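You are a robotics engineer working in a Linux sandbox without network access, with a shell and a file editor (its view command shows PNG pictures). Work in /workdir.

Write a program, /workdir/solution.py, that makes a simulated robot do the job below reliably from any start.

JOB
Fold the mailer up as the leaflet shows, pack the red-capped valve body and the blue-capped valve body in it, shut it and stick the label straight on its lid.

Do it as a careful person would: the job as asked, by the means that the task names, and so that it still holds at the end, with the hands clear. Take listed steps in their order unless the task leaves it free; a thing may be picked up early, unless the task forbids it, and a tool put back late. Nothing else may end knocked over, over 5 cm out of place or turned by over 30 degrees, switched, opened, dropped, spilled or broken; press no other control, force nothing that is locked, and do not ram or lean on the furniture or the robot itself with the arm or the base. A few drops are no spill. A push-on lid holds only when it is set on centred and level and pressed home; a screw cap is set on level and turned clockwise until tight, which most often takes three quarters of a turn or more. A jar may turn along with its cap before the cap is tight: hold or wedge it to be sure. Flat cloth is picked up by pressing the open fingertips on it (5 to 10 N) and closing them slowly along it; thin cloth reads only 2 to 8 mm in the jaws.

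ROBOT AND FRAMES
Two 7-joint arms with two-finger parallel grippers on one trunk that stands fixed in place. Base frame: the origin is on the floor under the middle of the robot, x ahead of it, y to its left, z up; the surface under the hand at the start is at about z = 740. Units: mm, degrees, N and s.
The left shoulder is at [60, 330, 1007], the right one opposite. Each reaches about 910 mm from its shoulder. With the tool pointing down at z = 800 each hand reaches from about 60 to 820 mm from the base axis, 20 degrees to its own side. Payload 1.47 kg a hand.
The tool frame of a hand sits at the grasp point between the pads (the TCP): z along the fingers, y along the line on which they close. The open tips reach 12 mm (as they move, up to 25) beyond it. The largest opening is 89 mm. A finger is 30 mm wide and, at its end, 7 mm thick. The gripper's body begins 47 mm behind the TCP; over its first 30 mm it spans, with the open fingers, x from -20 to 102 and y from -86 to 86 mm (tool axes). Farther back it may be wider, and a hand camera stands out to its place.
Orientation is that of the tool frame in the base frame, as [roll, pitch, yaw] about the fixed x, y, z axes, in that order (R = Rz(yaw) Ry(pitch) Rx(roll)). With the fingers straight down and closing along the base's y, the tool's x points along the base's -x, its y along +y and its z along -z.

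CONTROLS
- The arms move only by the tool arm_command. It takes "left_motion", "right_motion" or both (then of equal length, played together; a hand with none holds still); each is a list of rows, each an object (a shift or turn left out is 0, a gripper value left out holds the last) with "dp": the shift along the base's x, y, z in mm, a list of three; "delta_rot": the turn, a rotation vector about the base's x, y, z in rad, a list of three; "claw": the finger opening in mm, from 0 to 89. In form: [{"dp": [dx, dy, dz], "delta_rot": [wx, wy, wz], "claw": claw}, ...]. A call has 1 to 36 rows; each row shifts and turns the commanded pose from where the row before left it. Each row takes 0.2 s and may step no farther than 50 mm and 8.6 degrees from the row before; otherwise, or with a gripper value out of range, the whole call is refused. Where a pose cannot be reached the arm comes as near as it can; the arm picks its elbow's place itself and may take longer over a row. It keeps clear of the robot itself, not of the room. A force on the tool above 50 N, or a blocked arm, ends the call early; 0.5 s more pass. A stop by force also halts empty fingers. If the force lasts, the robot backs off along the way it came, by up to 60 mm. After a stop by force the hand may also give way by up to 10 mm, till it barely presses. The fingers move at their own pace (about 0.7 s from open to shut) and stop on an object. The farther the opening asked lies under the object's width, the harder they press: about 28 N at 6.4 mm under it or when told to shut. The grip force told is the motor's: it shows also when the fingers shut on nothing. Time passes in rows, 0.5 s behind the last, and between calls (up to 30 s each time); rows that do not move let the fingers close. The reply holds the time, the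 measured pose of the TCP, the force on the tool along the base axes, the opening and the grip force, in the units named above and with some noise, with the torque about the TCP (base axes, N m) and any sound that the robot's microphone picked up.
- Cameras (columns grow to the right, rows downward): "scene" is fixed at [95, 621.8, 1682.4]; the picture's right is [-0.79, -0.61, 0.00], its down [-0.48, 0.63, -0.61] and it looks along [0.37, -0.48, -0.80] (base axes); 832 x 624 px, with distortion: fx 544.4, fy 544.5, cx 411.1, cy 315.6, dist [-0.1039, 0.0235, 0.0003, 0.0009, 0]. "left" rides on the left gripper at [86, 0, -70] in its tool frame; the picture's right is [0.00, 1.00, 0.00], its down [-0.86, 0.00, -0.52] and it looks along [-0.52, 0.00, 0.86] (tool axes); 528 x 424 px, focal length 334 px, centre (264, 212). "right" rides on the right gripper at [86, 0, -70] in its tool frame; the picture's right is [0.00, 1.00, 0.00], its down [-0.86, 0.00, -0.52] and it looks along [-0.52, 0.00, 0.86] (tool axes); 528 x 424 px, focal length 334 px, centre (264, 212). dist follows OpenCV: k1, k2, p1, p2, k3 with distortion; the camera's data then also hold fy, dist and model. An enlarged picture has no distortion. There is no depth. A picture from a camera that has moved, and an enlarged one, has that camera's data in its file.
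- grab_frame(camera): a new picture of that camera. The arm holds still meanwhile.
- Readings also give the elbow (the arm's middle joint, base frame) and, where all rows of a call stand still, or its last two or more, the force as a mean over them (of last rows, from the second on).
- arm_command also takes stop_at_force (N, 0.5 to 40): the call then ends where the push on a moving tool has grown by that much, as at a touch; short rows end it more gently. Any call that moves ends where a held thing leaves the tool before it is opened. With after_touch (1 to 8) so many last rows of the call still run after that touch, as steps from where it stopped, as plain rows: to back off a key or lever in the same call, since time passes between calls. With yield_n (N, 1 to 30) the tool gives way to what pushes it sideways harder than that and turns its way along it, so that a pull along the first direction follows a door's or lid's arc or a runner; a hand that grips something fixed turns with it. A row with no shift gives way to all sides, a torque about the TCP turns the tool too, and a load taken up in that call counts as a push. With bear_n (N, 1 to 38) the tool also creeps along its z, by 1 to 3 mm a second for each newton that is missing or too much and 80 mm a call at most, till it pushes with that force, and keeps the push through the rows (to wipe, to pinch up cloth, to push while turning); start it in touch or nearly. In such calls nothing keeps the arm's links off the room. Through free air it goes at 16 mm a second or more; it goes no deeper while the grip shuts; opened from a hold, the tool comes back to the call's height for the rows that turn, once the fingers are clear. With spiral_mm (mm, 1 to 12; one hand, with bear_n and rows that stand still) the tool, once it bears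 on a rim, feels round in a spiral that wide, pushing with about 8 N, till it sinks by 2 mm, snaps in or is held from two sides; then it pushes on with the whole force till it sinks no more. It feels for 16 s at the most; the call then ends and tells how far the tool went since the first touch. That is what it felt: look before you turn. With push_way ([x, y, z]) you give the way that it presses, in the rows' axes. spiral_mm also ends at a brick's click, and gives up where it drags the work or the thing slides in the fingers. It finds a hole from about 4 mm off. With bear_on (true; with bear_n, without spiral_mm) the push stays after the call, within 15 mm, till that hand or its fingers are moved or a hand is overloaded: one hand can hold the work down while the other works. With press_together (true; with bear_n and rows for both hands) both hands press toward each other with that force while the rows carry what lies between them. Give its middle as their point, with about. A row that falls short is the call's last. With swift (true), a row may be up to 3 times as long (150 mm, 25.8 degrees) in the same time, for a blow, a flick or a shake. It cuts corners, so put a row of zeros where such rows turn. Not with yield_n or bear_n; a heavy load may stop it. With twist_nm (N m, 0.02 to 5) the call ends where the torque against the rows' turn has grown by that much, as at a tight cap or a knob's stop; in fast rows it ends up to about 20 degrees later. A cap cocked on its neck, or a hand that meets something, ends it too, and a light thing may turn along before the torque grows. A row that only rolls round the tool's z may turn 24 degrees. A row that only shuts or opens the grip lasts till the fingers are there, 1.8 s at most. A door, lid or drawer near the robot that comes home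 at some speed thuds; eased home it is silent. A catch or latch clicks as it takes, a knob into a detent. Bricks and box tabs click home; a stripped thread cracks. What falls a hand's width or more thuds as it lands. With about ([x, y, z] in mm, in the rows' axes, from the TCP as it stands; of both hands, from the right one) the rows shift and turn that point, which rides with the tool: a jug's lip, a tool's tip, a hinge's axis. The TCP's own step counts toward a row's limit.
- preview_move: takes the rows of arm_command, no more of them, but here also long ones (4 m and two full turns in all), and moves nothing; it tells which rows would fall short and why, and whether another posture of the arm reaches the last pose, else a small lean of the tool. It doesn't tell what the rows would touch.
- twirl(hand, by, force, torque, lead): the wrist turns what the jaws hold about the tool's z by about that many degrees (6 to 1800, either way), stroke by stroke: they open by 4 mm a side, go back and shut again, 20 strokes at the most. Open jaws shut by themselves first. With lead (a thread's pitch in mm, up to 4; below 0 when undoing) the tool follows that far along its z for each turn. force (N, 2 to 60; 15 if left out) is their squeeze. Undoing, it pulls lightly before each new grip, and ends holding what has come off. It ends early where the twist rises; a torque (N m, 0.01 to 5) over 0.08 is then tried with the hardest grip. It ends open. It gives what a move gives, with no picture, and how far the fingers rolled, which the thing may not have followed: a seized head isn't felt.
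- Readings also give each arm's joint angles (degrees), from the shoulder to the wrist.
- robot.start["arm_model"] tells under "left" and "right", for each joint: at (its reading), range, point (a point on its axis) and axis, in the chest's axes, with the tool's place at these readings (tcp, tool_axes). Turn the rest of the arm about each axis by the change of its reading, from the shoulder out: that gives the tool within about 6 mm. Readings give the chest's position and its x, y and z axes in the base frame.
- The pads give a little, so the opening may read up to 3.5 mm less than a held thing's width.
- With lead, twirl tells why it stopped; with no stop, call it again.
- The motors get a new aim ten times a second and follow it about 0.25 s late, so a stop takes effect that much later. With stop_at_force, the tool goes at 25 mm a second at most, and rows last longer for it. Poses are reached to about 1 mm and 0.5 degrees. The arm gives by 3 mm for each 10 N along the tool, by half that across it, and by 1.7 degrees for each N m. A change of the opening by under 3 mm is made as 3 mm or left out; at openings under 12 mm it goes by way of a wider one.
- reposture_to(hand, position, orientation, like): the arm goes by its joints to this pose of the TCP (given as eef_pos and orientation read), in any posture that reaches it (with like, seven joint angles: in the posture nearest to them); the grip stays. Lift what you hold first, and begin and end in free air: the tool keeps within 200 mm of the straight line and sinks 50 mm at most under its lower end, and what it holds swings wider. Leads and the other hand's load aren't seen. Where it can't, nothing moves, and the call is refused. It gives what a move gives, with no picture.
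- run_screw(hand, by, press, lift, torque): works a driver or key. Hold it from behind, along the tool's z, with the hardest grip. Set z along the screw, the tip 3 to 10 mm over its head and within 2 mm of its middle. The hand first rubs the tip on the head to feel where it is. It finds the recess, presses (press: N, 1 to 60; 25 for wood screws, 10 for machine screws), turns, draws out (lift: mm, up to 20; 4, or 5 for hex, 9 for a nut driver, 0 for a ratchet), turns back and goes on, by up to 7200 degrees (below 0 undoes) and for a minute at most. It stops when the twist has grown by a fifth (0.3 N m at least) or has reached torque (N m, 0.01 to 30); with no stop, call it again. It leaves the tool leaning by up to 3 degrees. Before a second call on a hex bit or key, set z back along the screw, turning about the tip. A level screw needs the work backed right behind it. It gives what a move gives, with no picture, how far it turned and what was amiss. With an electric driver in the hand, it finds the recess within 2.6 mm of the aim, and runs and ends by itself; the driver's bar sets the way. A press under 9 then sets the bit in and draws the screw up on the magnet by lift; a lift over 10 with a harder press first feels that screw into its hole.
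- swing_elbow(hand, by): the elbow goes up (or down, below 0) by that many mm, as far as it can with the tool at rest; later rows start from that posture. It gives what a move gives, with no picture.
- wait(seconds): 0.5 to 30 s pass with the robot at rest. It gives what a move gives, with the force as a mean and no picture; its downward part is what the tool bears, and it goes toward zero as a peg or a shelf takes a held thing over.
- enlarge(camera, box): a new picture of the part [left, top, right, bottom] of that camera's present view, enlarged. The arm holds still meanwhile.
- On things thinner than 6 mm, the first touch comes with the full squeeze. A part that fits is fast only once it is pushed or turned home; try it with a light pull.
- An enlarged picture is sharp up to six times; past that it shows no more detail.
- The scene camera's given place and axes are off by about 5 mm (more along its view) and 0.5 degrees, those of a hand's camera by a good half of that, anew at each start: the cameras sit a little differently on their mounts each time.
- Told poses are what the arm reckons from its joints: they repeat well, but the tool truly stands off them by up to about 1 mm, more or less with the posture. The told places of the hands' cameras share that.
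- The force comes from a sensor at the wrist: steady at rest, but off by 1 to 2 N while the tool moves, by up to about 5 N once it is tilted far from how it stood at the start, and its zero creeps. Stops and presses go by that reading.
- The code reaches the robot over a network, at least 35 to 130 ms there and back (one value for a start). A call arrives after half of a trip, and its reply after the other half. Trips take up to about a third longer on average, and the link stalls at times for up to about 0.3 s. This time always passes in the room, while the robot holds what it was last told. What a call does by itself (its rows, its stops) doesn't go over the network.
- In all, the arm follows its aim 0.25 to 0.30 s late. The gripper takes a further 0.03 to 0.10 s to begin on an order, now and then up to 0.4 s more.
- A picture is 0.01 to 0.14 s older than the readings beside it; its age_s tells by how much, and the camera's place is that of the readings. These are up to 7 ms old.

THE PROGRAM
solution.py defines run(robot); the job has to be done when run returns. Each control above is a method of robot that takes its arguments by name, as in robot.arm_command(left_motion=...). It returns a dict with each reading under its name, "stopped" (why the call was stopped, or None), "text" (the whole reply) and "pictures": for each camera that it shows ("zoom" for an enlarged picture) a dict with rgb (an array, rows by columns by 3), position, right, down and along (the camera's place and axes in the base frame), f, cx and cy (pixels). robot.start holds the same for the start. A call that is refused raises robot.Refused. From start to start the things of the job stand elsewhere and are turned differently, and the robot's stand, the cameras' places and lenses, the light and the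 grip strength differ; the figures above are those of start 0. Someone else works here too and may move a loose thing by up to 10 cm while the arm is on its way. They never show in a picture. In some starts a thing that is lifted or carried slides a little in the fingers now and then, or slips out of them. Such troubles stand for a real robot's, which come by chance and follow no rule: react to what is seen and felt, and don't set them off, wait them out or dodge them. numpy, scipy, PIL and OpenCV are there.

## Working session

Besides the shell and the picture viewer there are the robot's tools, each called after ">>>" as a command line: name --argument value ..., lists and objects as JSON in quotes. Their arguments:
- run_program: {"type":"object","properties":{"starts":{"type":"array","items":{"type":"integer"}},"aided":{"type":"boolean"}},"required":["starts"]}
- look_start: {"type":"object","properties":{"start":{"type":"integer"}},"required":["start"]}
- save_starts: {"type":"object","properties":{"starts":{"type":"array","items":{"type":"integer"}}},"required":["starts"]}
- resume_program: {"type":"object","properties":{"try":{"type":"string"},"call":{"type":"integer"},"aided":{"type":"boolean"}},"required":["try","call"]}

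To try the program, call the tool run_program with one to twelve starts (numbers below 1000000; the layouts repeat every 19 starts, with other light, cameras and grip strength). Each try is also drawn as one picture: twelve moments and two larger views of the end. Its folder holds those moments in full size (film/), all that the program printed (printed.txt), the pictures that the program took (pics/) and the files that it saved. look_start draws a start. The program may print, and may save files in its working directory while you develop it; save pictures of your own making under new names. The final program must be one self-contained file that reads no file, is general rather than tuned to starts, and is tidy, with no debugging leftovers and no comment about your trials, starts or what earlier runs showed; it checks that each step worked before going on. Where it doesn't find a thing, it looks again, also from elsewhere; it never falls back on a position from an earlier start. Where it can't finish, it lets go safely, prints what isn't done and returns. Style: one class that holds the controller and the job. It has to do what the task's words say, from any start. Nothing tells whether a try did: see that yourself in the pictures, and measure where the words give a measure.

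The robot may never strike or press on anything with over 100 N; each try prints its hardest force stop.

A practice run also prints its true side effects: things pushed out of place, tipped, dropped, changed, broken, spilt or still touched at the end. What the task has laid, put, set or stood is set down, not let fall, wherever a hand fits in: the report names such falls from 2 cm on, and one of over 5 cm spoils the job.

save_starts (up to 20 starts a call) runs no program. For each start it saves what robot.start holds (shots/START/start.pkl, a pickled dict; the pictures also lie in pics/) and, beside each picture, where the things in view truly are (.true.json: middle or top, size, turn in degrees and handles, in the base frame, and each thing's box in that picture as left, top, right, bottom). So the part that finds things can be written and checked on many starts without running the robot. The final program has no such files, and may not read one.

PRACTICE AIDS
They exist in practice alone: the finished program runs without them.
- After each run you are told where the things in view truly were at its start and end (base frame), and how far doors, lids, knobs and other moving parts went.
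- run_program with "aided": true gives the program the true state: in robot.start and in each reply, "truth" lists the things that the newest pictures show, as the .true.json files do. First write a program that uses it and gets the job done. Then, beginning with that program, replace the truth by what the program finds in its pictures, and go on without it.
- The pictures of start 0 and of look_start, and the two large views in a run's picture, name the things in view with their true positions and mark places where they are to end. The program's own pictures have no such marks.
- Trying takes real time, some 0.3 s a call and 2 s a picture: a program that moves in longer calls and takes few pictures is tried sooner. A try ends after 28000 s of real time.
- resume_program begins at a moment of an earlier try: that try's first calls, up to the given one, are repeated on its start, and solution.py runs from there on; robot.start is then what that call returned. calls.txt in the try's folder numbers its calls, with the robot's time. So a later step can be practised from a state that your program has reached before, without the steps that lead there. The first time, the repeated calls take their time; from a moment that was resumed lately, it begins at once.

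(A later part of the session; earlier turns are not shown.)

```bash
cd /workdir && ls dev runs | head -80 && cat dev/core.py
```

```text
dev:
base.py
const.py
core.py
devtail.py
e1.py
e2.py
e3.py
fold.py
g
geo.py
ikx.py
lay.py
mk
mock.py
mont.py
p
scan.py
u.py

runs:
002_start7
003_start7
004_start0
005_start0
006_start0
007_start0
008_start0
009_start0
010_start0
011_start0
012_start0
013_start0
014_start0
015_start0
016_start0
017_start0
018_start0
019_start0
020_start0
021_start0
022_start0
023_start0
024_start0
025_start0
026_start0
027_start0
028_start0
029_start0
030_start0
031_start0
032_start0
033_start0
034_start0
035_start0
036_start0
037_start0
038_start0
039_start0
040_start0
import math

import cv2
import numpy as np
from scipy.spatial.transform import Rotation

HANDS = ('left', 'right')
SIDE = {'left': -1, 'right': 1}
OTHER = {'left': 'right', 'right': 'left'}
OPEN = 89.0
TABLE = 740.0


def vec(*a):
    return np.array(a, float)


def unit(v):
    return np.asarray(v, float) / np.linalg.norm(v)


def sin(deg):
    return math.sin(math.radians(deg))


def cos(deg):
    return math.cos(math.radians(deg))


def turn(axis, deg):
    return Rotation.from_rotvec(unit(axis) * math.radians(deg)).as_matrix()


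def frame(z, x):
    """Tool axes with the fingers along z and the camera on the side of x."""
    z = unit(z)
    x = unit(np.asarray(x, float) - z * np.dot(z, x))
    return np.column_stack([x, np.cross(z, x), z])


def reach(width):
    """How far the fingertips stand beyond the TCP at this opening."""
    return math.sqrt(55 ** 2 - (width / 2 - 9) ** 2) - 29.9


X, Y, Z = np.eye(3)


class Trouble(Exception):
    pass


class Packer:
    def __init__(self, robot):
        self.robot = robot
        self.now = robot.start
        self.model = MODEL(robot)
        self.aim = {h: self.relaxed(h) for h in HANDS}
        self.origin, self.axes = vec(0, 0, TABLE), np.eye(3)
        self.heard = ''

    # ---------------------------------------------------------------- arms

    def pose(self, hand):
        return (vec(*self.now[hand + '_eef_pos']),
                Rotation.from_euler('xyz', self.now[hand + '_orientation'], degrees=True).as_matrix())

    def force(self, hand):
        return vec(*self.now[hand + '_wrist_force'])

    def relaxed(self, hand):
        """The commanded pose, reckoned from the measured one and the arm's give."""
        p, r = self.pose(hand)
        f = r.T @ self.force(hand)
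        if np.linalg.norm(f) < 2:
            return p, r
        give = Rotation.from_rotvec(-math.radians(1.7) * vec(*self.now[hand + '_moment']))
        return p - r @ (f * vec(.15, .15, .3)), give.as_matrix() @ r

    def move(self, paths, step=45, swing=8, **options):
        """Play lists of (position, axes, opening) waypoints; None keeps a value."""
        paths = {h: p if isinstance(p, list) else [p] for h, p in paths.items()}
        rows, goal = {h: [] for h in paths}, dict(self.aim)
        for i in range(max(map(len, paths.values()))):
            legs = {}
            for h, path in paths.items():
                p, r, width = path[min(i, len(path) - 1)]
                p, r = goal[h][0] if p is None else p, goal[h][1] if r is None else r
                legs[h] = p - goal[h][0], Rotation.from_matrix(r @ goal[h][1].T).as_rotvec(), width
                goal[h] = p, r
            n = max(1, *(math.ceil(max(np.linalg.norm(d) / step, np.degrees(np.linalg.norm(w)) / swing) - 1e-6)
                         for d, w, _ in legs.values()))
            for h, (d, w, width) in legs.items():
                row = {'dp': (d / n).tolist(), 'delta_rot': (w / n).tolist()}
                rows[h] += [row if width is None else dict(row, claw=float(width))] * n
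        for first in range(0, max(map(len, rows.values())), 36):
            self.now = self.robot.arm_command(**{h + '_motion': rows[h][first:first + 36] for h in rows}, **options)
            self.heard += self.now['text']
            self.note()
            if self.now['stopped']:
                break
        exact = not self.now['stopped'] and 'bear_n' not in options
        for h in paths:
            got = self.relaxed(h)
            there = (np.linalg.norm(got[0] - goal[h][0]) < 5 and
                     Rotation.from_matrix(got[1] @ goal[h][1].T).magnitude() < 0.06)
            self.aim[h] = goal[h] if exact and there else got
            if exact and not there and np.linalg.norm(got[0] - goal[h][0]) > 12:
                self.log('SHORT', h, got[0] - goal[h][0], self.now[h + '_joint angles'])
        return not self.now['stopped']

    def wait(self, seconds):
        self.now = self.robot.wait(seconds=seconds)

    def kinematics(self, hand, q):
        """Tool position, tool axes, Jacobian and joint places at the joint angles q."""
        m = self.model[hand]
        r, t, points, axes = np.eye(3), vec(*self.now['chest position']), [], []
        steps = Rotation.from_rotvec(np.array(m['axis']) * np.radians(q - m['at'])[:, None]).as_matrix()
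        for point, axis, step in zip(np.array(m['point']), m['axis'], steps):
            points.append(r @ point + t)
            axes.append(r @ axis)
            t = t + r @ (point - step @ point)
            r = r @ step
        p, points, axes = r @ m['tcp'] + t, np.array(points), np.array(axes)
        return p, r @ np.array(m['tool_axes']).T, np.vstack([np.cross(axes, p - points).T / 300, axes.T]), points

    def solve(self, hand, q, p, r, rounds=40, relax=0.15):
        """Joint angles near q that reach a pose, and the error left in mm."""
        low, high = np.array(self.model[hand]['range']).T
        for i in range(rounds):
            at, axes, jac, _ = self.kinematics(hand, q)
            err = np.r_[(p - at) / 300, Rotation.from_matrix(r @ axes.T).as_rotvec()]
            inverse = jac.T @ np.linalg.inv(jac @ jac.T + 2e-3 * np.eye(6))
            pull = -relax * (i < rounds - 5) * (q * vec(0, 0, 1, 0, .3, 0, 0) + 60 * ((2 * q - low - high) / (high - low)) ** 9)
            dq = np.degrees(inverse @ err) + pull - inverse @ jac @ pull
            q = np.clip(q + dq / max(1, np.abs(dq).max() / 25), low, high)
        return q, 300 * np.linalg.norm(err)

    def posture(self, hand, poses):
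        """The posture at the first pose from which the arm follows the others most freely."""
        low, high = np.array(self.model[hand]['range']).T
        now, best = vec(*self.now[hand + '_joint angles']), (-np.inf, None)
        for seed in [now] + [vec(30, 20, 0, 110, bend, 60, roll) for bend in (-60, 60) for roll in (-130, 0, 130)]:
            q, path, miss = seed, [], 0
            for pose in poses:
                q, err = self.solve(hand, q, *pose[:2], rounds=12 if path else 30)
                path.append(q)
                miss = max(miss, err)
            room = min(25, np.minimum(path - low, high - path).min())
            elbow = min(self.kinematics(hand, q)[3][3, 2] for q in path)
            score = room - 3 * miss - max(0, TABLE + 400 - elbow) / 3 - np.abs(path[0] - now).max() / 60 - 15 * (path[0][5] < 0)
            best = max(best, (score, path), key=lambda b: b[0])
        return best

    def gap(self, angles):
        """The least distance between the two arms' links at these joint angles."""
        links = []
        for hand, q in angles.items():
            p, r, _, joints = self.kinematics(hand, q)
            knots = [joints[0], joints[3], joints[5], p - 247 * r[:, 2], p - 150 * r[:, 2]]
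            links.append(np.vstack([np.linspace(a, b, 8) for a, b in zip(knots, knots[1:])]))
        return np.linalg.norm(links[0][:, None] - links[1], axis=2).min()

    def ease(self, plans):
        """How freely both arms can follow their lists of poses side by side."""
        (a, first), (b, second) = (self.posture(h, plans[h]) for h in HANDS)
        gap = min(self.gap({'left': p, 'right': q}) for p in first[1:] for q in second[1:])
        self.log('ease', round(a), round(b), round(gap))
        return min(a, b, (gap - 140) / 2)

    def travel(self, hand, poses):
        """Go through free air to the first pose, in a posture that suits the ones after it."""
        p, r, width = poses[0]
        score, (q, *_) = self.posture(hand, poses)
        self.log('travel', hand, round(score), q)
        if width is not None and abs(self.now[hand + '_width'] - width) > 3:
            self.move({hand: (None, None, width)})
        self.now = self.robot.reposture_to(hand=hand, position=p.tolist(), like=q.tolist(),
                                           orientation=Rotation.from_matrix(r).as_euler('xyz', degrees=True).tolist())
        self.note()
        self.aim[hand] = p, r

    # ---------------------------------------------------------------- the mailer's frame

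    def place(self, u, v, z):
        return self.origin + self.axes @ vec(u, v, z)

    def local(self, p):
        return self.axes.T @ (p - self.origin)

    def tool(self, point, along, camera, width=0.0, pad=0):
        """The waypoint that puts the fingertips' middle, or one pad's end, at a point of the mailer's frame."""
        r = self.axes @ frame(along, camera)
        return self.place(*point) - r @ vec(0, pad * width / 2, reach(width) - 1.5 * abs(pad)), r, width

    @staticmethod
    def shifted(waypoint, by):
        return waypoint[0] + by, *waypoint[1:]

    def lifted(self, hand, height, width=None):
        p, r = self.aim[hand]
        return vec(p[0], p[1], max(p[2], TABLE + height)), r, width

    def withdraw(self, *hands):
        """Raise these hands and take them out to their own sides."""
        paths = {}
        for h in hands:
            p, r, _ = up = self.lifted(h, 260)
            paths[h] = [up, (vec(np.clip(p[0], 400, 450), -SIDE[h] * max(300, -SIDE[h] * p[1]), p[2]), None, None)]
        self.move(paths)
```

```bash
cd /workdir && cat dev/fold.py dev/devtail.py dev/const.py dev/e3.py dev/e2.py
```

```text
    def press(self, hand, waypoint, force=33):
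        """Hold the card down under the fingertips."""
        self.move({hand: waypoint})
        home = unit(vec(60, -330 * SIDE[hand], waypoint[0][2]) - waypoint[0])
        way = unit(.3 * home + .6 * waypoint[1][:, 2] - .4 * Z)
        self.move({hand: [(None, None, None)] * 7}, bear_n=force, push_way=way.tolist(), bear_on=True)

    def pad(self, s, angle, radius, lean, width=20, off=1.5):
        """The waypoint that puts the near pad's end against the outside of the front wall."""
        point = 32 * s, -46.6 - radius * cos(angle) - off * sin(angle), 1.4 + radius * sin(angle) - off * cos(angle)
        return self.tool(point, (0, sin(lean), -cos(lean)), -s * X, width, -s)

    def front_wall(self):
        pusher, holder, s = 'left', 'right', -1

        def pad(*a, **k):
            return self.pad(s, *a, **k)

        def edge(angle, radius=74, off=1.5):
            return pad(angle, radius, 4.5 + .6 * angle, 44, off)

        start = edge(0, 85, -6)
        hold = self.tool((32 * s, -2, 14), (0, -sin(17), -cos(17)), Y, OPEN)
        self.travel(pusher, [self.shifted(start, vec(0, -130 * s, 160)), start, pad(35, 62, 46), pad(100, 62, 46)])
        self.travel(holder, [self.shifted(hold, vec(0, 90 * s, 130)), hold])
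        self.move({pusher: self.shifted(start, 50 * Z), holder: self.shifted(hold, 90 * Z)})
        self.press(holder, hold)
        self.feel(holder)
        for attempt in range(4):
            self.move({pusher: [self.shifted(start, 25 * Z), start]}, step=20)
            self.move({pusher: self.shifted(start, -9 * Z)}, step=2, stop_at_force=2)
            self.feel(pusher, 'touch')
            level = self.pose(pusher)[0][2]
            near = edge(0, 77)
            self.move({pusher: (vec(*near[0][:2], level), near[1], None)}, step=3)
            self.move({pusher: [(None, None, None)] * 7}, bear_n=12, push_way=self.axes[:, 1].tolist())
            self.feel(pusher, 'edge'); self.feel(holder)
            for a, b in ((0, 10), (10, 21), (21, 32)):
                way = self.axes @ vec(0, cos((a + b) / 2), -sin((a + b) / 2))
                base = self.aim[pusher][0] - self.pose(pusher)[0]
                base = (base @ way) * way + self.pose(pusher)[0] - edge(a)[0]
                self.move({pusher: [self.shifted(edge(c), base) for c in np.linspace(a, b, 5)[1:]]},
                          bear_n=14, push_way=way.tolist())
                self.feel(pusher, b); self.feel(holder); self.truth('', 'left')
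                if self.force(pusher) @ way > -3: break
            else:
                break
            self.move({pusher: self.shifted(start, 40 * Z)}, step=20)
        else:
            raise Trouble('no lift')
        self.wait(2)
        self.move({pusher: [pad(27, 88, 28, 44), pad(12, 92, 42, 44)]}, step=10)
        self.truth('sprung')
        floor = (level - start[0][2] + 6) * Z
        self.move({pusher: [self.shifted(pad(0, r, 46, 44, off=-5.5), floor) for r in (92, 62)]}, step=12)
        self.feel(pusher, 'scoop')
        self.move({pusher: [pad(a, 62, 46, w) for a, w in ((16, 44), (28, 44), (40, 30), (50, 20), (58, 14))]}, step=14)
        self.sweep(pusher, 62, 103, 4)

    def sweep(self, pusher, first, last, seconds):
        sweep = [self.pad(SIDE[pusher], a, 62, 46, 14) for a in np.linspace(first, last, 10)]
        self.move({pusher: sweep}, step=12)
        if seconds: self.wait(seconds)
        self.feel(pusher, 'over'); self.feel(OTHER[pusher]); self.truth('over')
        away = self.shifted(sweep[2], -60 * sweep[2][1][:, 2])
        self.move({pusher: sweep[-2:1:-1] + [away]}, step=20)
        self.move({h: self.lifted(h, 150) for h in HANDS})
        self.withdraw(*HANDS)
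        self.truth('done'); self.truth('', 'left')

    def square_front(self):
        hold = self.tool((-205, 0, 12), (sin(15), 0, -cos(15)), X, OPEN)
        start = self.pad(1, 55, 70, 46, 14)
        self.travel('left', [self.shifted(hold, 120 * Z), hold])
        self.press('left', hold)
        self.travel('right', [self.shifted(start, -70 * start[1][:, 2]), start, self.pad(1, 150, 62, 46, 14)])
        self.move({'right': start})
        self.sweep('right', 62, 153, 5)

    def drag(self, hand, x, y, yaw):
        hold = self.tool((0, 20, 12), -Z, Y, OPEN)
        self.travel(hand, [self.shifted(hold, 100 * Z), hold])
        self.move({hand: hold})
        self.move({hand: [(None, None, None)] * 5}, bear_n=12)
        height = self.aim[hand][0][2]
        self.origin, self.axes = vec(x, y, TABLE), turn(Z, yaw)
        p, r, _ = self.tool((0, 20, 12), -Z, Y, OPEN)
        self.move({hand: (vec(*p[:2], height), r, None)}, step=12, swing=4, bear_n=12)
        self.move({hand: self.lifted(hand, 120)})
        self.withdraw(hand)

    def wall_grip(self, hand, u, lean=0, angle=90, pitch=0, width=0, height=50):
        """The waypoint of a hand that pinches the front wall, with the floor pitched up about the back crease."""
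        s = SIDE[hand]
        tilt = turn(X, 90 - angle - pitch)
        hinge = vec(u, 46.6 - 93.2 * cos(pitch), 1.4 + 93.2 * sin(pitch))
        return self.tool(hinge + tilt @ (height * Z), tilt @ vec(-s * sin(lean), 0, -cos(lean)), -s * X, width)

    def pinch(self, hand, grip, angle, later=()):
        over = grip(angle, width=64)
        away = self.shifted(over, -80 * over[1][:, 2] + 30 * Z)
        self.travel(hand, [away, over, *later])
        self.move({hand: [over, grip(angle, width=25), grip(angle)]}, step=25)
        self.move({hand: [(None, None, 0), grip(88)]})
        self.feel(hand, 'pinch')
        if self.now[hand + '_width'] < 1.5: raise Trouble('no wall')

    def back_wall(self):
        def grip(angle, pitch=0, width=0):
            return self.wall_grip('left', -75, 40, angle, pitch, width, 55)

        arc = [grip(np.interp(p, (0, 36, 126, 153), (90, 76, 6, -19)), p) for p in range(0, 154, 9)]
        self.pinch('left', grip, 74, arc[2::3])
        pin = self.tool((55, 250, 18), (-cos(58) * cos(8), -cos(58) * sin(8), -sin(58)), (-.14, .99, 0))
        aside = self.shifted(pin, self.axes @ vec(130, 0, 70))
        self.travel('right', [aside, pin])
        self.move({'right': pin})
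        self.move({'right': [(None, None, None)] * 7}, bear_n=25, push_way=unit(pin[1][:, 2] - Z).tolist(), bear_on=True)
        self.feel('right', 'pin')
        for a, b in ((1, 7), (7, 12), (12, 15), (15, 18)):
            if not self.move({'left': arc[a:b]}, step=16): raise Trouble('lost')
            self.feel('left'); self.truth()
        self.feel('right')
        self.wait(5)
        self.shot('pitched')
        self.move({'left': arc[-2:9:-1]}, step=22)
        self.move({'right': [self.shifted(self.aim['right'] + (None,), self.axes @ vec(20, 0, 25)), aside]}, step=25)
        self.withdraw('right')
        self.move({'left': arc[9::-1]}, step=22)
        self.shot('down')
        self.move({'left': [grip(a) for a in (100, 114, 100, 88, 72)]}, step=22)

    def hold_front(self, hand):
        def grip(angle, width=0):
            return self.wall_grip(hand, 72 * SIDE[hand], 15, angle, 0, width, 52)
        self.pinch(hand, grip, 88, [self.rolled(grip(88), -SIDE[hand], 42)])
        return grip

    def rolled(self, waypoint, s, angle):
        """The waypoint carried along when the side s of the tray is raised by an angle."""
        pivot, r = self.place(-109 * s, 0, 0), turn(self.axes[:, 1], -s * angle)
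        return pivot + r @ (waypoint[0] - pivot), r @ waypoint[1], waypoint[2]

    def sloped(self, s, u, v, z, width=0):
        return self.tool((u * s, v, z), (-s, 0, -1), Z, width)

    def ears(self, hand):
        s = SIDE[hand]

        def at(u, v, width, z=17):
            return self.sloped(s, u, v, z, width)

        def fold(sign, start):
            push = [at(115.3 + 31 * cos(a), sign * (48 - 31 * sin(a) - 20), 40) for a in (0, 25, 45, 62)]
            return [at(180, start, 40, 45), at(170, start, 40), at(146, start, 40), *push, at(172, push and sign * 2, 40, 22)]

        front, back = fold(-1, -40), fold(1, 48)
        both = [at(170, 1, 84, 22), at(138, 1, 84, 19), at(134, 1, 44, 19), at(105, 1, 42, 20), at(80, 1, 36, 22)]
        self.travel(hand, [self.shifted(front[0], 110 * Z), front[2], back[2], both[-1]])
        for part in front[:-1], front[-1:] + back[:5], back[5:-1], back[-1:] + both[:3], both[3:4], both[4:]:
            self.move({hand: part}, step=14)
            self.feel(hand); self.shot('ears')
        self.wait(4)
        self.move({hand: [at(84, 1, 20, 22), at(150, 1, 20, 40), at(190, 1, 20, 130)]}, step=25)
        self.shot('ears done')

    def side(self, hand, grip):
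        s, holder = SIDE[hand], OTHER[hand]

        def curl(angle, radius, roll=0):
            corner = vec(-109, 0) + 217.2 * vec(cos(roll), sin(roll)) + radius * vec(cos(angle), sin(angle))
            return self.sloped(s, corner[0] + 10.6, -12, corner[1] - 9.2)

        def straddle(u, z, width):
            return self.tool((u * s, -2, z), (-s * sin(8), 0, -cos(8)), -Y, width)

        under = [curl(22, 190, 42), curl(24, 120, 42)]
        roll = [curl(*c) for c in ((50, 116), (65, 114), (80, 112), (95, 110), (108, 104), (118, 94), (125, 82))]
        self.travel(hand, [self.shifted(under[0], self.axes @ vec(60 * s, 0, 0)), under[1], roll[2], roll[-1]])
        self.move({holder: [self.rolled(grip(88), s, a) for a in range(7, 43, 7)]}, step=20, swing=4)
        self.move({hand: under}, step=25)
        self.feel(hand); self.feel(holder); self.shot('under')
        self.move({hand: [curl(a, 118, r) for a, r in ((42, 42), (44, 35), (46, 28), (48, 21), (50, 14), (50, 7), (50, 0))],
                   holder: [self.rolled(grip(88), s, r) for r in range(42, -1, -7)]}, step=16, swing=4)
        self.feel(hand); self.shot('down')
        for part in roll[1:4], roll[4:]:
            self.move({hand: part}, step=16)
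            self.feel(hand); self.shot('curl')
        self.wait(2)
        self.move({hand: roll[-2:1:-1] + [self.sloped(s, 190, -12, 130), self.sloped(s, 215, -12, 200)]}, step=25)
        self.shot('sprung')
        over = [straddle(*p, 80) for p in ((250, 180), (240, 112), (170, 110), (125, 102), (107, 88))]
        down = [straddle(105, 62, 76), straddle(94, 45, 52), straddle(94, 28, 44)]
        self.travel(hand, [over[0], over[-1], down[-1]])
        for part in over[1:3], over[3:], down[:1], down[1:]:
            self.move({hand: part}, step=16)
            self.feel(hand); self.shot('over')
        for u, width in (100, 28), (103, 15), (104, 7):
            self.move({hand: [straddle(u, 26, width)] * 3})
            self.feel(hand); self.truth('squeeze', hand)
        self.move({hand: [straddle(104, 26, 32)] * 2 + [straddle(112, 130, 32)]}, step=25)
        self.shot('rolled')

    def park(self, name, x, y):
        t = self.T[name]
        across = turn(Z, t['yaw'])[:, 1]
        cap = vec(*t['centre'][:2], TABLE + 32 + reach(30)) + 11.5 * across
        r = frame(-Z, across if across[0] + across[1] * -1 > 0 else -across)
        self.travel('left', [(cap + 90 * Z, r, 64), (cap, r, 64)])
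        self.move({'left': (cap, r, 64)}, step=25)
        self.move({'left': (None, None, 0)})
        self.feel('left', 'valve')
        self.move({'left': [(cap + 10 * Z, r, None), (vec(x, y, cap[2] + 10), r, None)]}, step=25)
        self.feel('left', 'valve')
        self.move({'left': (vec(x, y, cap[2]), r, None)}, step=5)
        self.move({'left': (None, None, 55)})
        self.move({'left': self.lifted('left', 150)})

    def let_go(self, hand):
        p, r = self.aim[hand]
        self.move({hand: [(None, None, 40), (None, None, 40), (p - 70 * r[:, 2] + 30 * Z, None, None)]}, step=30)


import time
np.set_printoptions(precision=1, suppress=True, linewidth=170)


def MODEL(robot):
    return robot.start.get('arm_model') or ARM


class Dev(Packer):
    T = {}

    def log(self, *a):
        print(' '.join(' '.join(map(str, ('%.0f' % self.now['t'], *a))).split()).replace('[ ', '['))

    def note(self):
        t = [l for l in self.now['text'].split('\n') if l and not l.startswith(('left_', 'right_', 'chest', 't:', 'left joints', 'right joints'))]
        t = [l[:130] for l in t if 'as was asked' not in l and not l.startswith(('Done', 'Motion done', 'stops so far'))]
        if t: self.log('|'.join(t))
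        if any('passed its limit' in l or 'blocked' in l for l in t): raise Trouble('force')

    def truth(self, tag='', cam='scene', box=None):
        r = self.robot.enlarge(camera=cam, box=box) if box else self.robot.grab_frame(camera=cam)
        seen = {t['name']: t for t in r.get('truth') or []}
        self.T.update(seen)
        m = seen.get('mailer')
        self.log(tag, m and '%d,%d,%d/%d/%d' % (*m['centre'], m['yaw'], m['tilt']), ' '.join('%s=%.0f' % (''.join(w[0] for w in n.split()[1:]), t['now']) for n, t in sorted(seen.items()) if 'now' in t and abs(t['now']) > .6))

    def shot(self, tag='', size=170, at=(0, 0, 60)):
        c = self.robot.start['pictures'].get('scene') or SCENE
        d = self.place(*at) - np.array(c['position']); z = d @ c['along']
        x, y = c['cx'] + c['f'] * (d @ c['right']) / z, c['cy'] + c['f'] * (d @ c['down']) / z
        self.truth(tag, box=[int(x - size * .67), int(y - size * .5), int(x + size * .67), int(y + size * .5)])

    def true_frame(self):
        m = self.T['mailer']
        self.origin, self.axes = vec(*m['centre'][:2], TABLE), turn(Z, m['yaw'])
        walls = [self.T[n] for n in ('mailer front wall', 'mailer back wall') if n in self.T]

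    def feel(self, hand, tag=''):
        p, r = self.pose(hand)
        self.log(tag, hand[0], self.local(p + r[:, 2] * reach(self.now[hand + '_width'])), 'F', self.axes.T @ self.force(hand), 'w', self.now[hand + '_width'])

ARM={'left': {'at': [37.41, -23.13, -16.28, 126.45, -6.54, 75.97, -156.02], 'range': [[-175.0, 175.0], [-116.0, 118.0], [-175.0, 175.0], [-3.0, 181.0], [-175.0, 175.0], [-95.0, 178.0], [-175.0, 175.0]], 'point': [[60.0, 330.0, 0.0], [60.0, 330.0, 0.0], [-31.4, 399.9, 269.4], [14.3, 383.5, 289.2], [338.6, 248.9, 280.7], [338.6, 248.9, 280.7], [408.0, 218.1, 183.6]], 'axis': [[0.0, 0.0, -1.0], [0.6076, 0.7943, 0.0], [0.312, -0.2387, -0.9196], [0.3784, 0.9191, -0.1101], [-0.8864, 0.3941, 0.2431], [0.4063, 0.9137, 0.0003], [0.0005, -0.0006, 1.0]], 'slides': [False, False, False, False, False, False, False], 'tcp': [407.9, 218.2, 33.8], 'tool_axes': [[-1.0, 0.0, 0.0005], [0.0, 1.0, 0.0006], [-0.0005, 0.0006, -1.0]]}, 'right': {'at': [55.78, -10.9, -26.2, 113.11, -5.0, 76.81, -148.81], 'range': [[-175.0, 175.0], [-116.0, 118.0], [-175.0, 175.0], [-3.0, 181.0], [-175.0, 175.0], [-95.0, 178.0], [-175.0, 175.0]], 'point': [[60.0, -330.0, 0.0], [60.0, -330.0, 0.0], [28.8, -375.8, 287.7], [74.0, -350.6, 296.6], [378.0, -174.8, 293.2], [378.0, -174.8, 293.2], [443.0, -135.7, 196.1]], 'axis': [[0.0, 0.0, 1.0], [-0.8269, 0.5623, 0.0], [-0.1064, -0.1564, 0.982], [-0.4982, 0.863, 0.0835], [0.8332, 0.5032, -0.2293], [-0.5172, 0.8558, -0.0014], [-0.0003, -0.0018, -1.0]], 'slides': [False, False, False, False, False, False, False], 'tcp': [443.0, -135.9, 46.4], 'tool_axes': [[-1.0, 0.0008, 0.0003], [0.0008, 1.0, -0.0018], [-0.0003, -0.0018, -1.0]]}}
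SCENE={'position': [95.0, 621.8, 1682.4], 'right': [-0.7938, -0.6082, 0.0], 'down': [-0.4839, 0.6315, -0.6058], 'along': [0.3685, -0.4809, -0.7956], 'f': 544.4, 'cx': 411.1, 'cy': 315.6, 'fy': 544.5, 'dist': [-0.1039, 0.0235, 0.0003, 0.0009, 0.0], 'model': 'radial', 'age_s': 0.118}


def run(robot):
  try:
    b = Dev(robot); b.withdraw('left'); b.truth(); b.truth('', 'left'); b.true_frame()
    b.park('red-capped valve body', 510, 430); b.withdraw('left'); b.truth(); b.true_frame()
    b.hold_front('left'); b.ears('right'); b.withdraw('right'); b.let_go('left'); b.withdraw('left'); b.truth(); b.true_frame()
    grip = b.hold_front('right'); b.ears('left'); b.side('left', grip); b.withdraw('left'); b.let_go('right'); b.withdraw('right'); b.truth(); b.true_frame()
    grip = b.hold_front('left'); b.side('right', grip); b.withdraw('right'); b.let_go('left'); b.withdraw('left')
  except (Trouble, robot.Refused) as e: print('TROUBLE', e)


def run(robot):
  try:
    b = Dev(robot); b.truth(); b.true_frame()
    b.front_wall(); b.true_frame()
    b.back_wall()
    b.let_go('left'); b.withdraw('left'); b.truth('free'); b.true_frame()
    b.square_front(); b.true_frame()
    b.hold_front('left'); b.ears('right'); b.withdraw('right'); b.let_go('left'); b.withdraw('left'); b.truth(); b.true_frame()
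    grip = b.hold_front('right'); b.ears('left'); b.side('left', grip); b.withdraw('left'); b.let_go('right'); b.withdraw('right'); b.truth(); b.true_frame()
    grip = b.hold_front('left'); b.side('right', grip); b.withdraw('right'); b.let_go('left'); b.withdraw('left')
  except (Trouble, robot.Refused) as e: print('TROUBLE', e)
AT = 410, 0, -90
```

```bash
cd /workdir && sed -n 70,100p runs/035_start0/calls.txt | cut -c1-220; ls runs/035_start0 runs/035_start0/film
```

```text
70 104.6 s arm_command
71 104.7 s grab_frame
72 105.7 s arm_command
73 105.7 s grab_frame
74 106.8 s arm_command
75 106.9 s grab_frame
76 107.9 s arm_command
77 108.0 s grab_frame
78 113.5 s wait
79 113.6 s enlarge
80 118.2 s arm_command
81 119.2 s arm_command
82 122.3 s arm_command
83 122.4 s enlarge
84 122.5 s grab_frame
85 126.0 s arm_command
86 126.1 s grab_frame
87 127.4 s arm_command
88 129.2 s reposture_to
89 132.6 s arm_command
90 133.5 s arm_command
91 135.6 s arm_command
92 138.7 s reposture_to
93 142.7 s arm_command
94 142.8 s enlarge
95 146.0 s arm_command
96 146.1 s enlarge
97 148.8 s arm_command
98 148.8 s enlarge
99 149.9 s arm_command
100 149.9 s enlarge
runs/035_start0:
calls.txt
film
film.png
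pics
printed.txt
solution.py

runs/035_start0/film:
00_0s.png
01_14s.png
02_44s.png
03_62s.png
04_73s.png
05_96s.png
06_105s.png
07_118s.png
08_143s.png
09_179s.png
10_247s.png
11_280s.png
```

```bash
cd /workdir && grep -n "^1[12][0-9] " runs/035_start0/printed.txt | cut -c1-200; cat dev/p dev/mk; tail -20 runs/035_start0/solution.py | cut -c1-220
```

```text
60:114  l [-86.8 -60.8  55.1] F [-2.6 -6.9  0.9] w 3.5
61:114 over ([415.0, -19.0, 742.0], -95.0, 1) bw=135 fw=81 lbe=-2 lfe=-2 llw=-43 l=-6 rbe=-1 tf=-1
62:119 SHORT left [ 2.7 -2.9  4.1] [23.9, 2.2, -4.3, 150.0, 82.0, 44.4, -144.1]
63:122 done ([428.0, -18.0, 745.0], -92.0, 4) bw=136 fw=84 lbe=-3 lfe=-1 llw=-48 low=1 l=-14 tf=-1
64:122  ([428.0, -18.0, 745.0], -92.0, 4) bw=136 fw=84 lbe=-3 lfe=-1 llw=-48 low=1 l=-14 tf=-1
65:126 SHORT left [-3.2  2.5 -4.2] [17.4, -12.5, -9.4, 152.1, 60.5, 53.5, -127.5]
66:126 free ([432.0, -22.0, 741.0], -92.0, 0) bw=77 fw=80 lbe=-1 lfe=-1 llw=-25 l=-1 tf=-1
67:126 travel left 25 [  29.3  -13.    -1.8  151.6   67.9   38.  -121.2]
#!/bin/bash
# head of the newest printed.txt (the part that the reply cuts off)
f=$(ls -d /workdir/runs/* | tail -1)/printed.txt; head -c -1900 $f | cut -c1-${1:-130}
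#!/bin/bash
cd /workdir/dev; cat "$@" > ../solution.py; python3 -m py_compile ../solution.py
    def feel(self, hand, tag=''):
        p, r = self.pose(hand)
        self.log(tag, hand[0], self.local(p + r[:, 2] * reach(self.now[hand + '_width'])), 'F', self.axes.T @ self.force(hand), 'w', self.now[hand + '_width'])

ARM={'left': {'at': [37.41, -23.13, -16.28, 126.45, -6.54, 75.97, -156.02], 'range': [[-175.0, 175.0], [-116.0, 118.0], [-175.0, 175.0], [-3.0, 181.0], [-175.0, 175.0], [-95.0, 178.0], [-175.0, 175.0]], 'point': [[60.0, 
SCENE={'position': [95.0, 621.8, 1682.4], 'right': [-0.7938, -0.6082, 0.0], 'down': [-0.4839, 0.6315, -0.6058], 'along': [0.3685, -0.4809, -0.7956], 'f': 544.4, 'cx': 411.1, 'cy': 315.6, 'fy': 544.5, 'dist': [-0.1039, 0.


def run(robot):
  try:
    b = Dev(robot); b.withdraw('left','right'); b.truth(); b.true_frame()
    b.drag('right', *AT); b.truth('dragged'); b.true_frame()
    b.front_wall(); b.true_frame()
    b.back_wall()
    b.let_go('left'); b.truth('free'); b.true_frame()
    b.hold_front('left'); b.ears('right'); b.let_go('left'); b.withdraw('left')
    grip = b.hold_front('right'); b.ears('left'); b.side('left', grip); b.withdraw('left'); b.let_go('right'); b.withdraw('right')
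    grip = b.hold_front('left'); b.side('right', grip); b.withdraw('right'); b.let_go('left'); b.withdraw('left')
  except (Trouble, robot.Refused) as e: print('TROUBLE', e)
AT = 415, -15, -90
```

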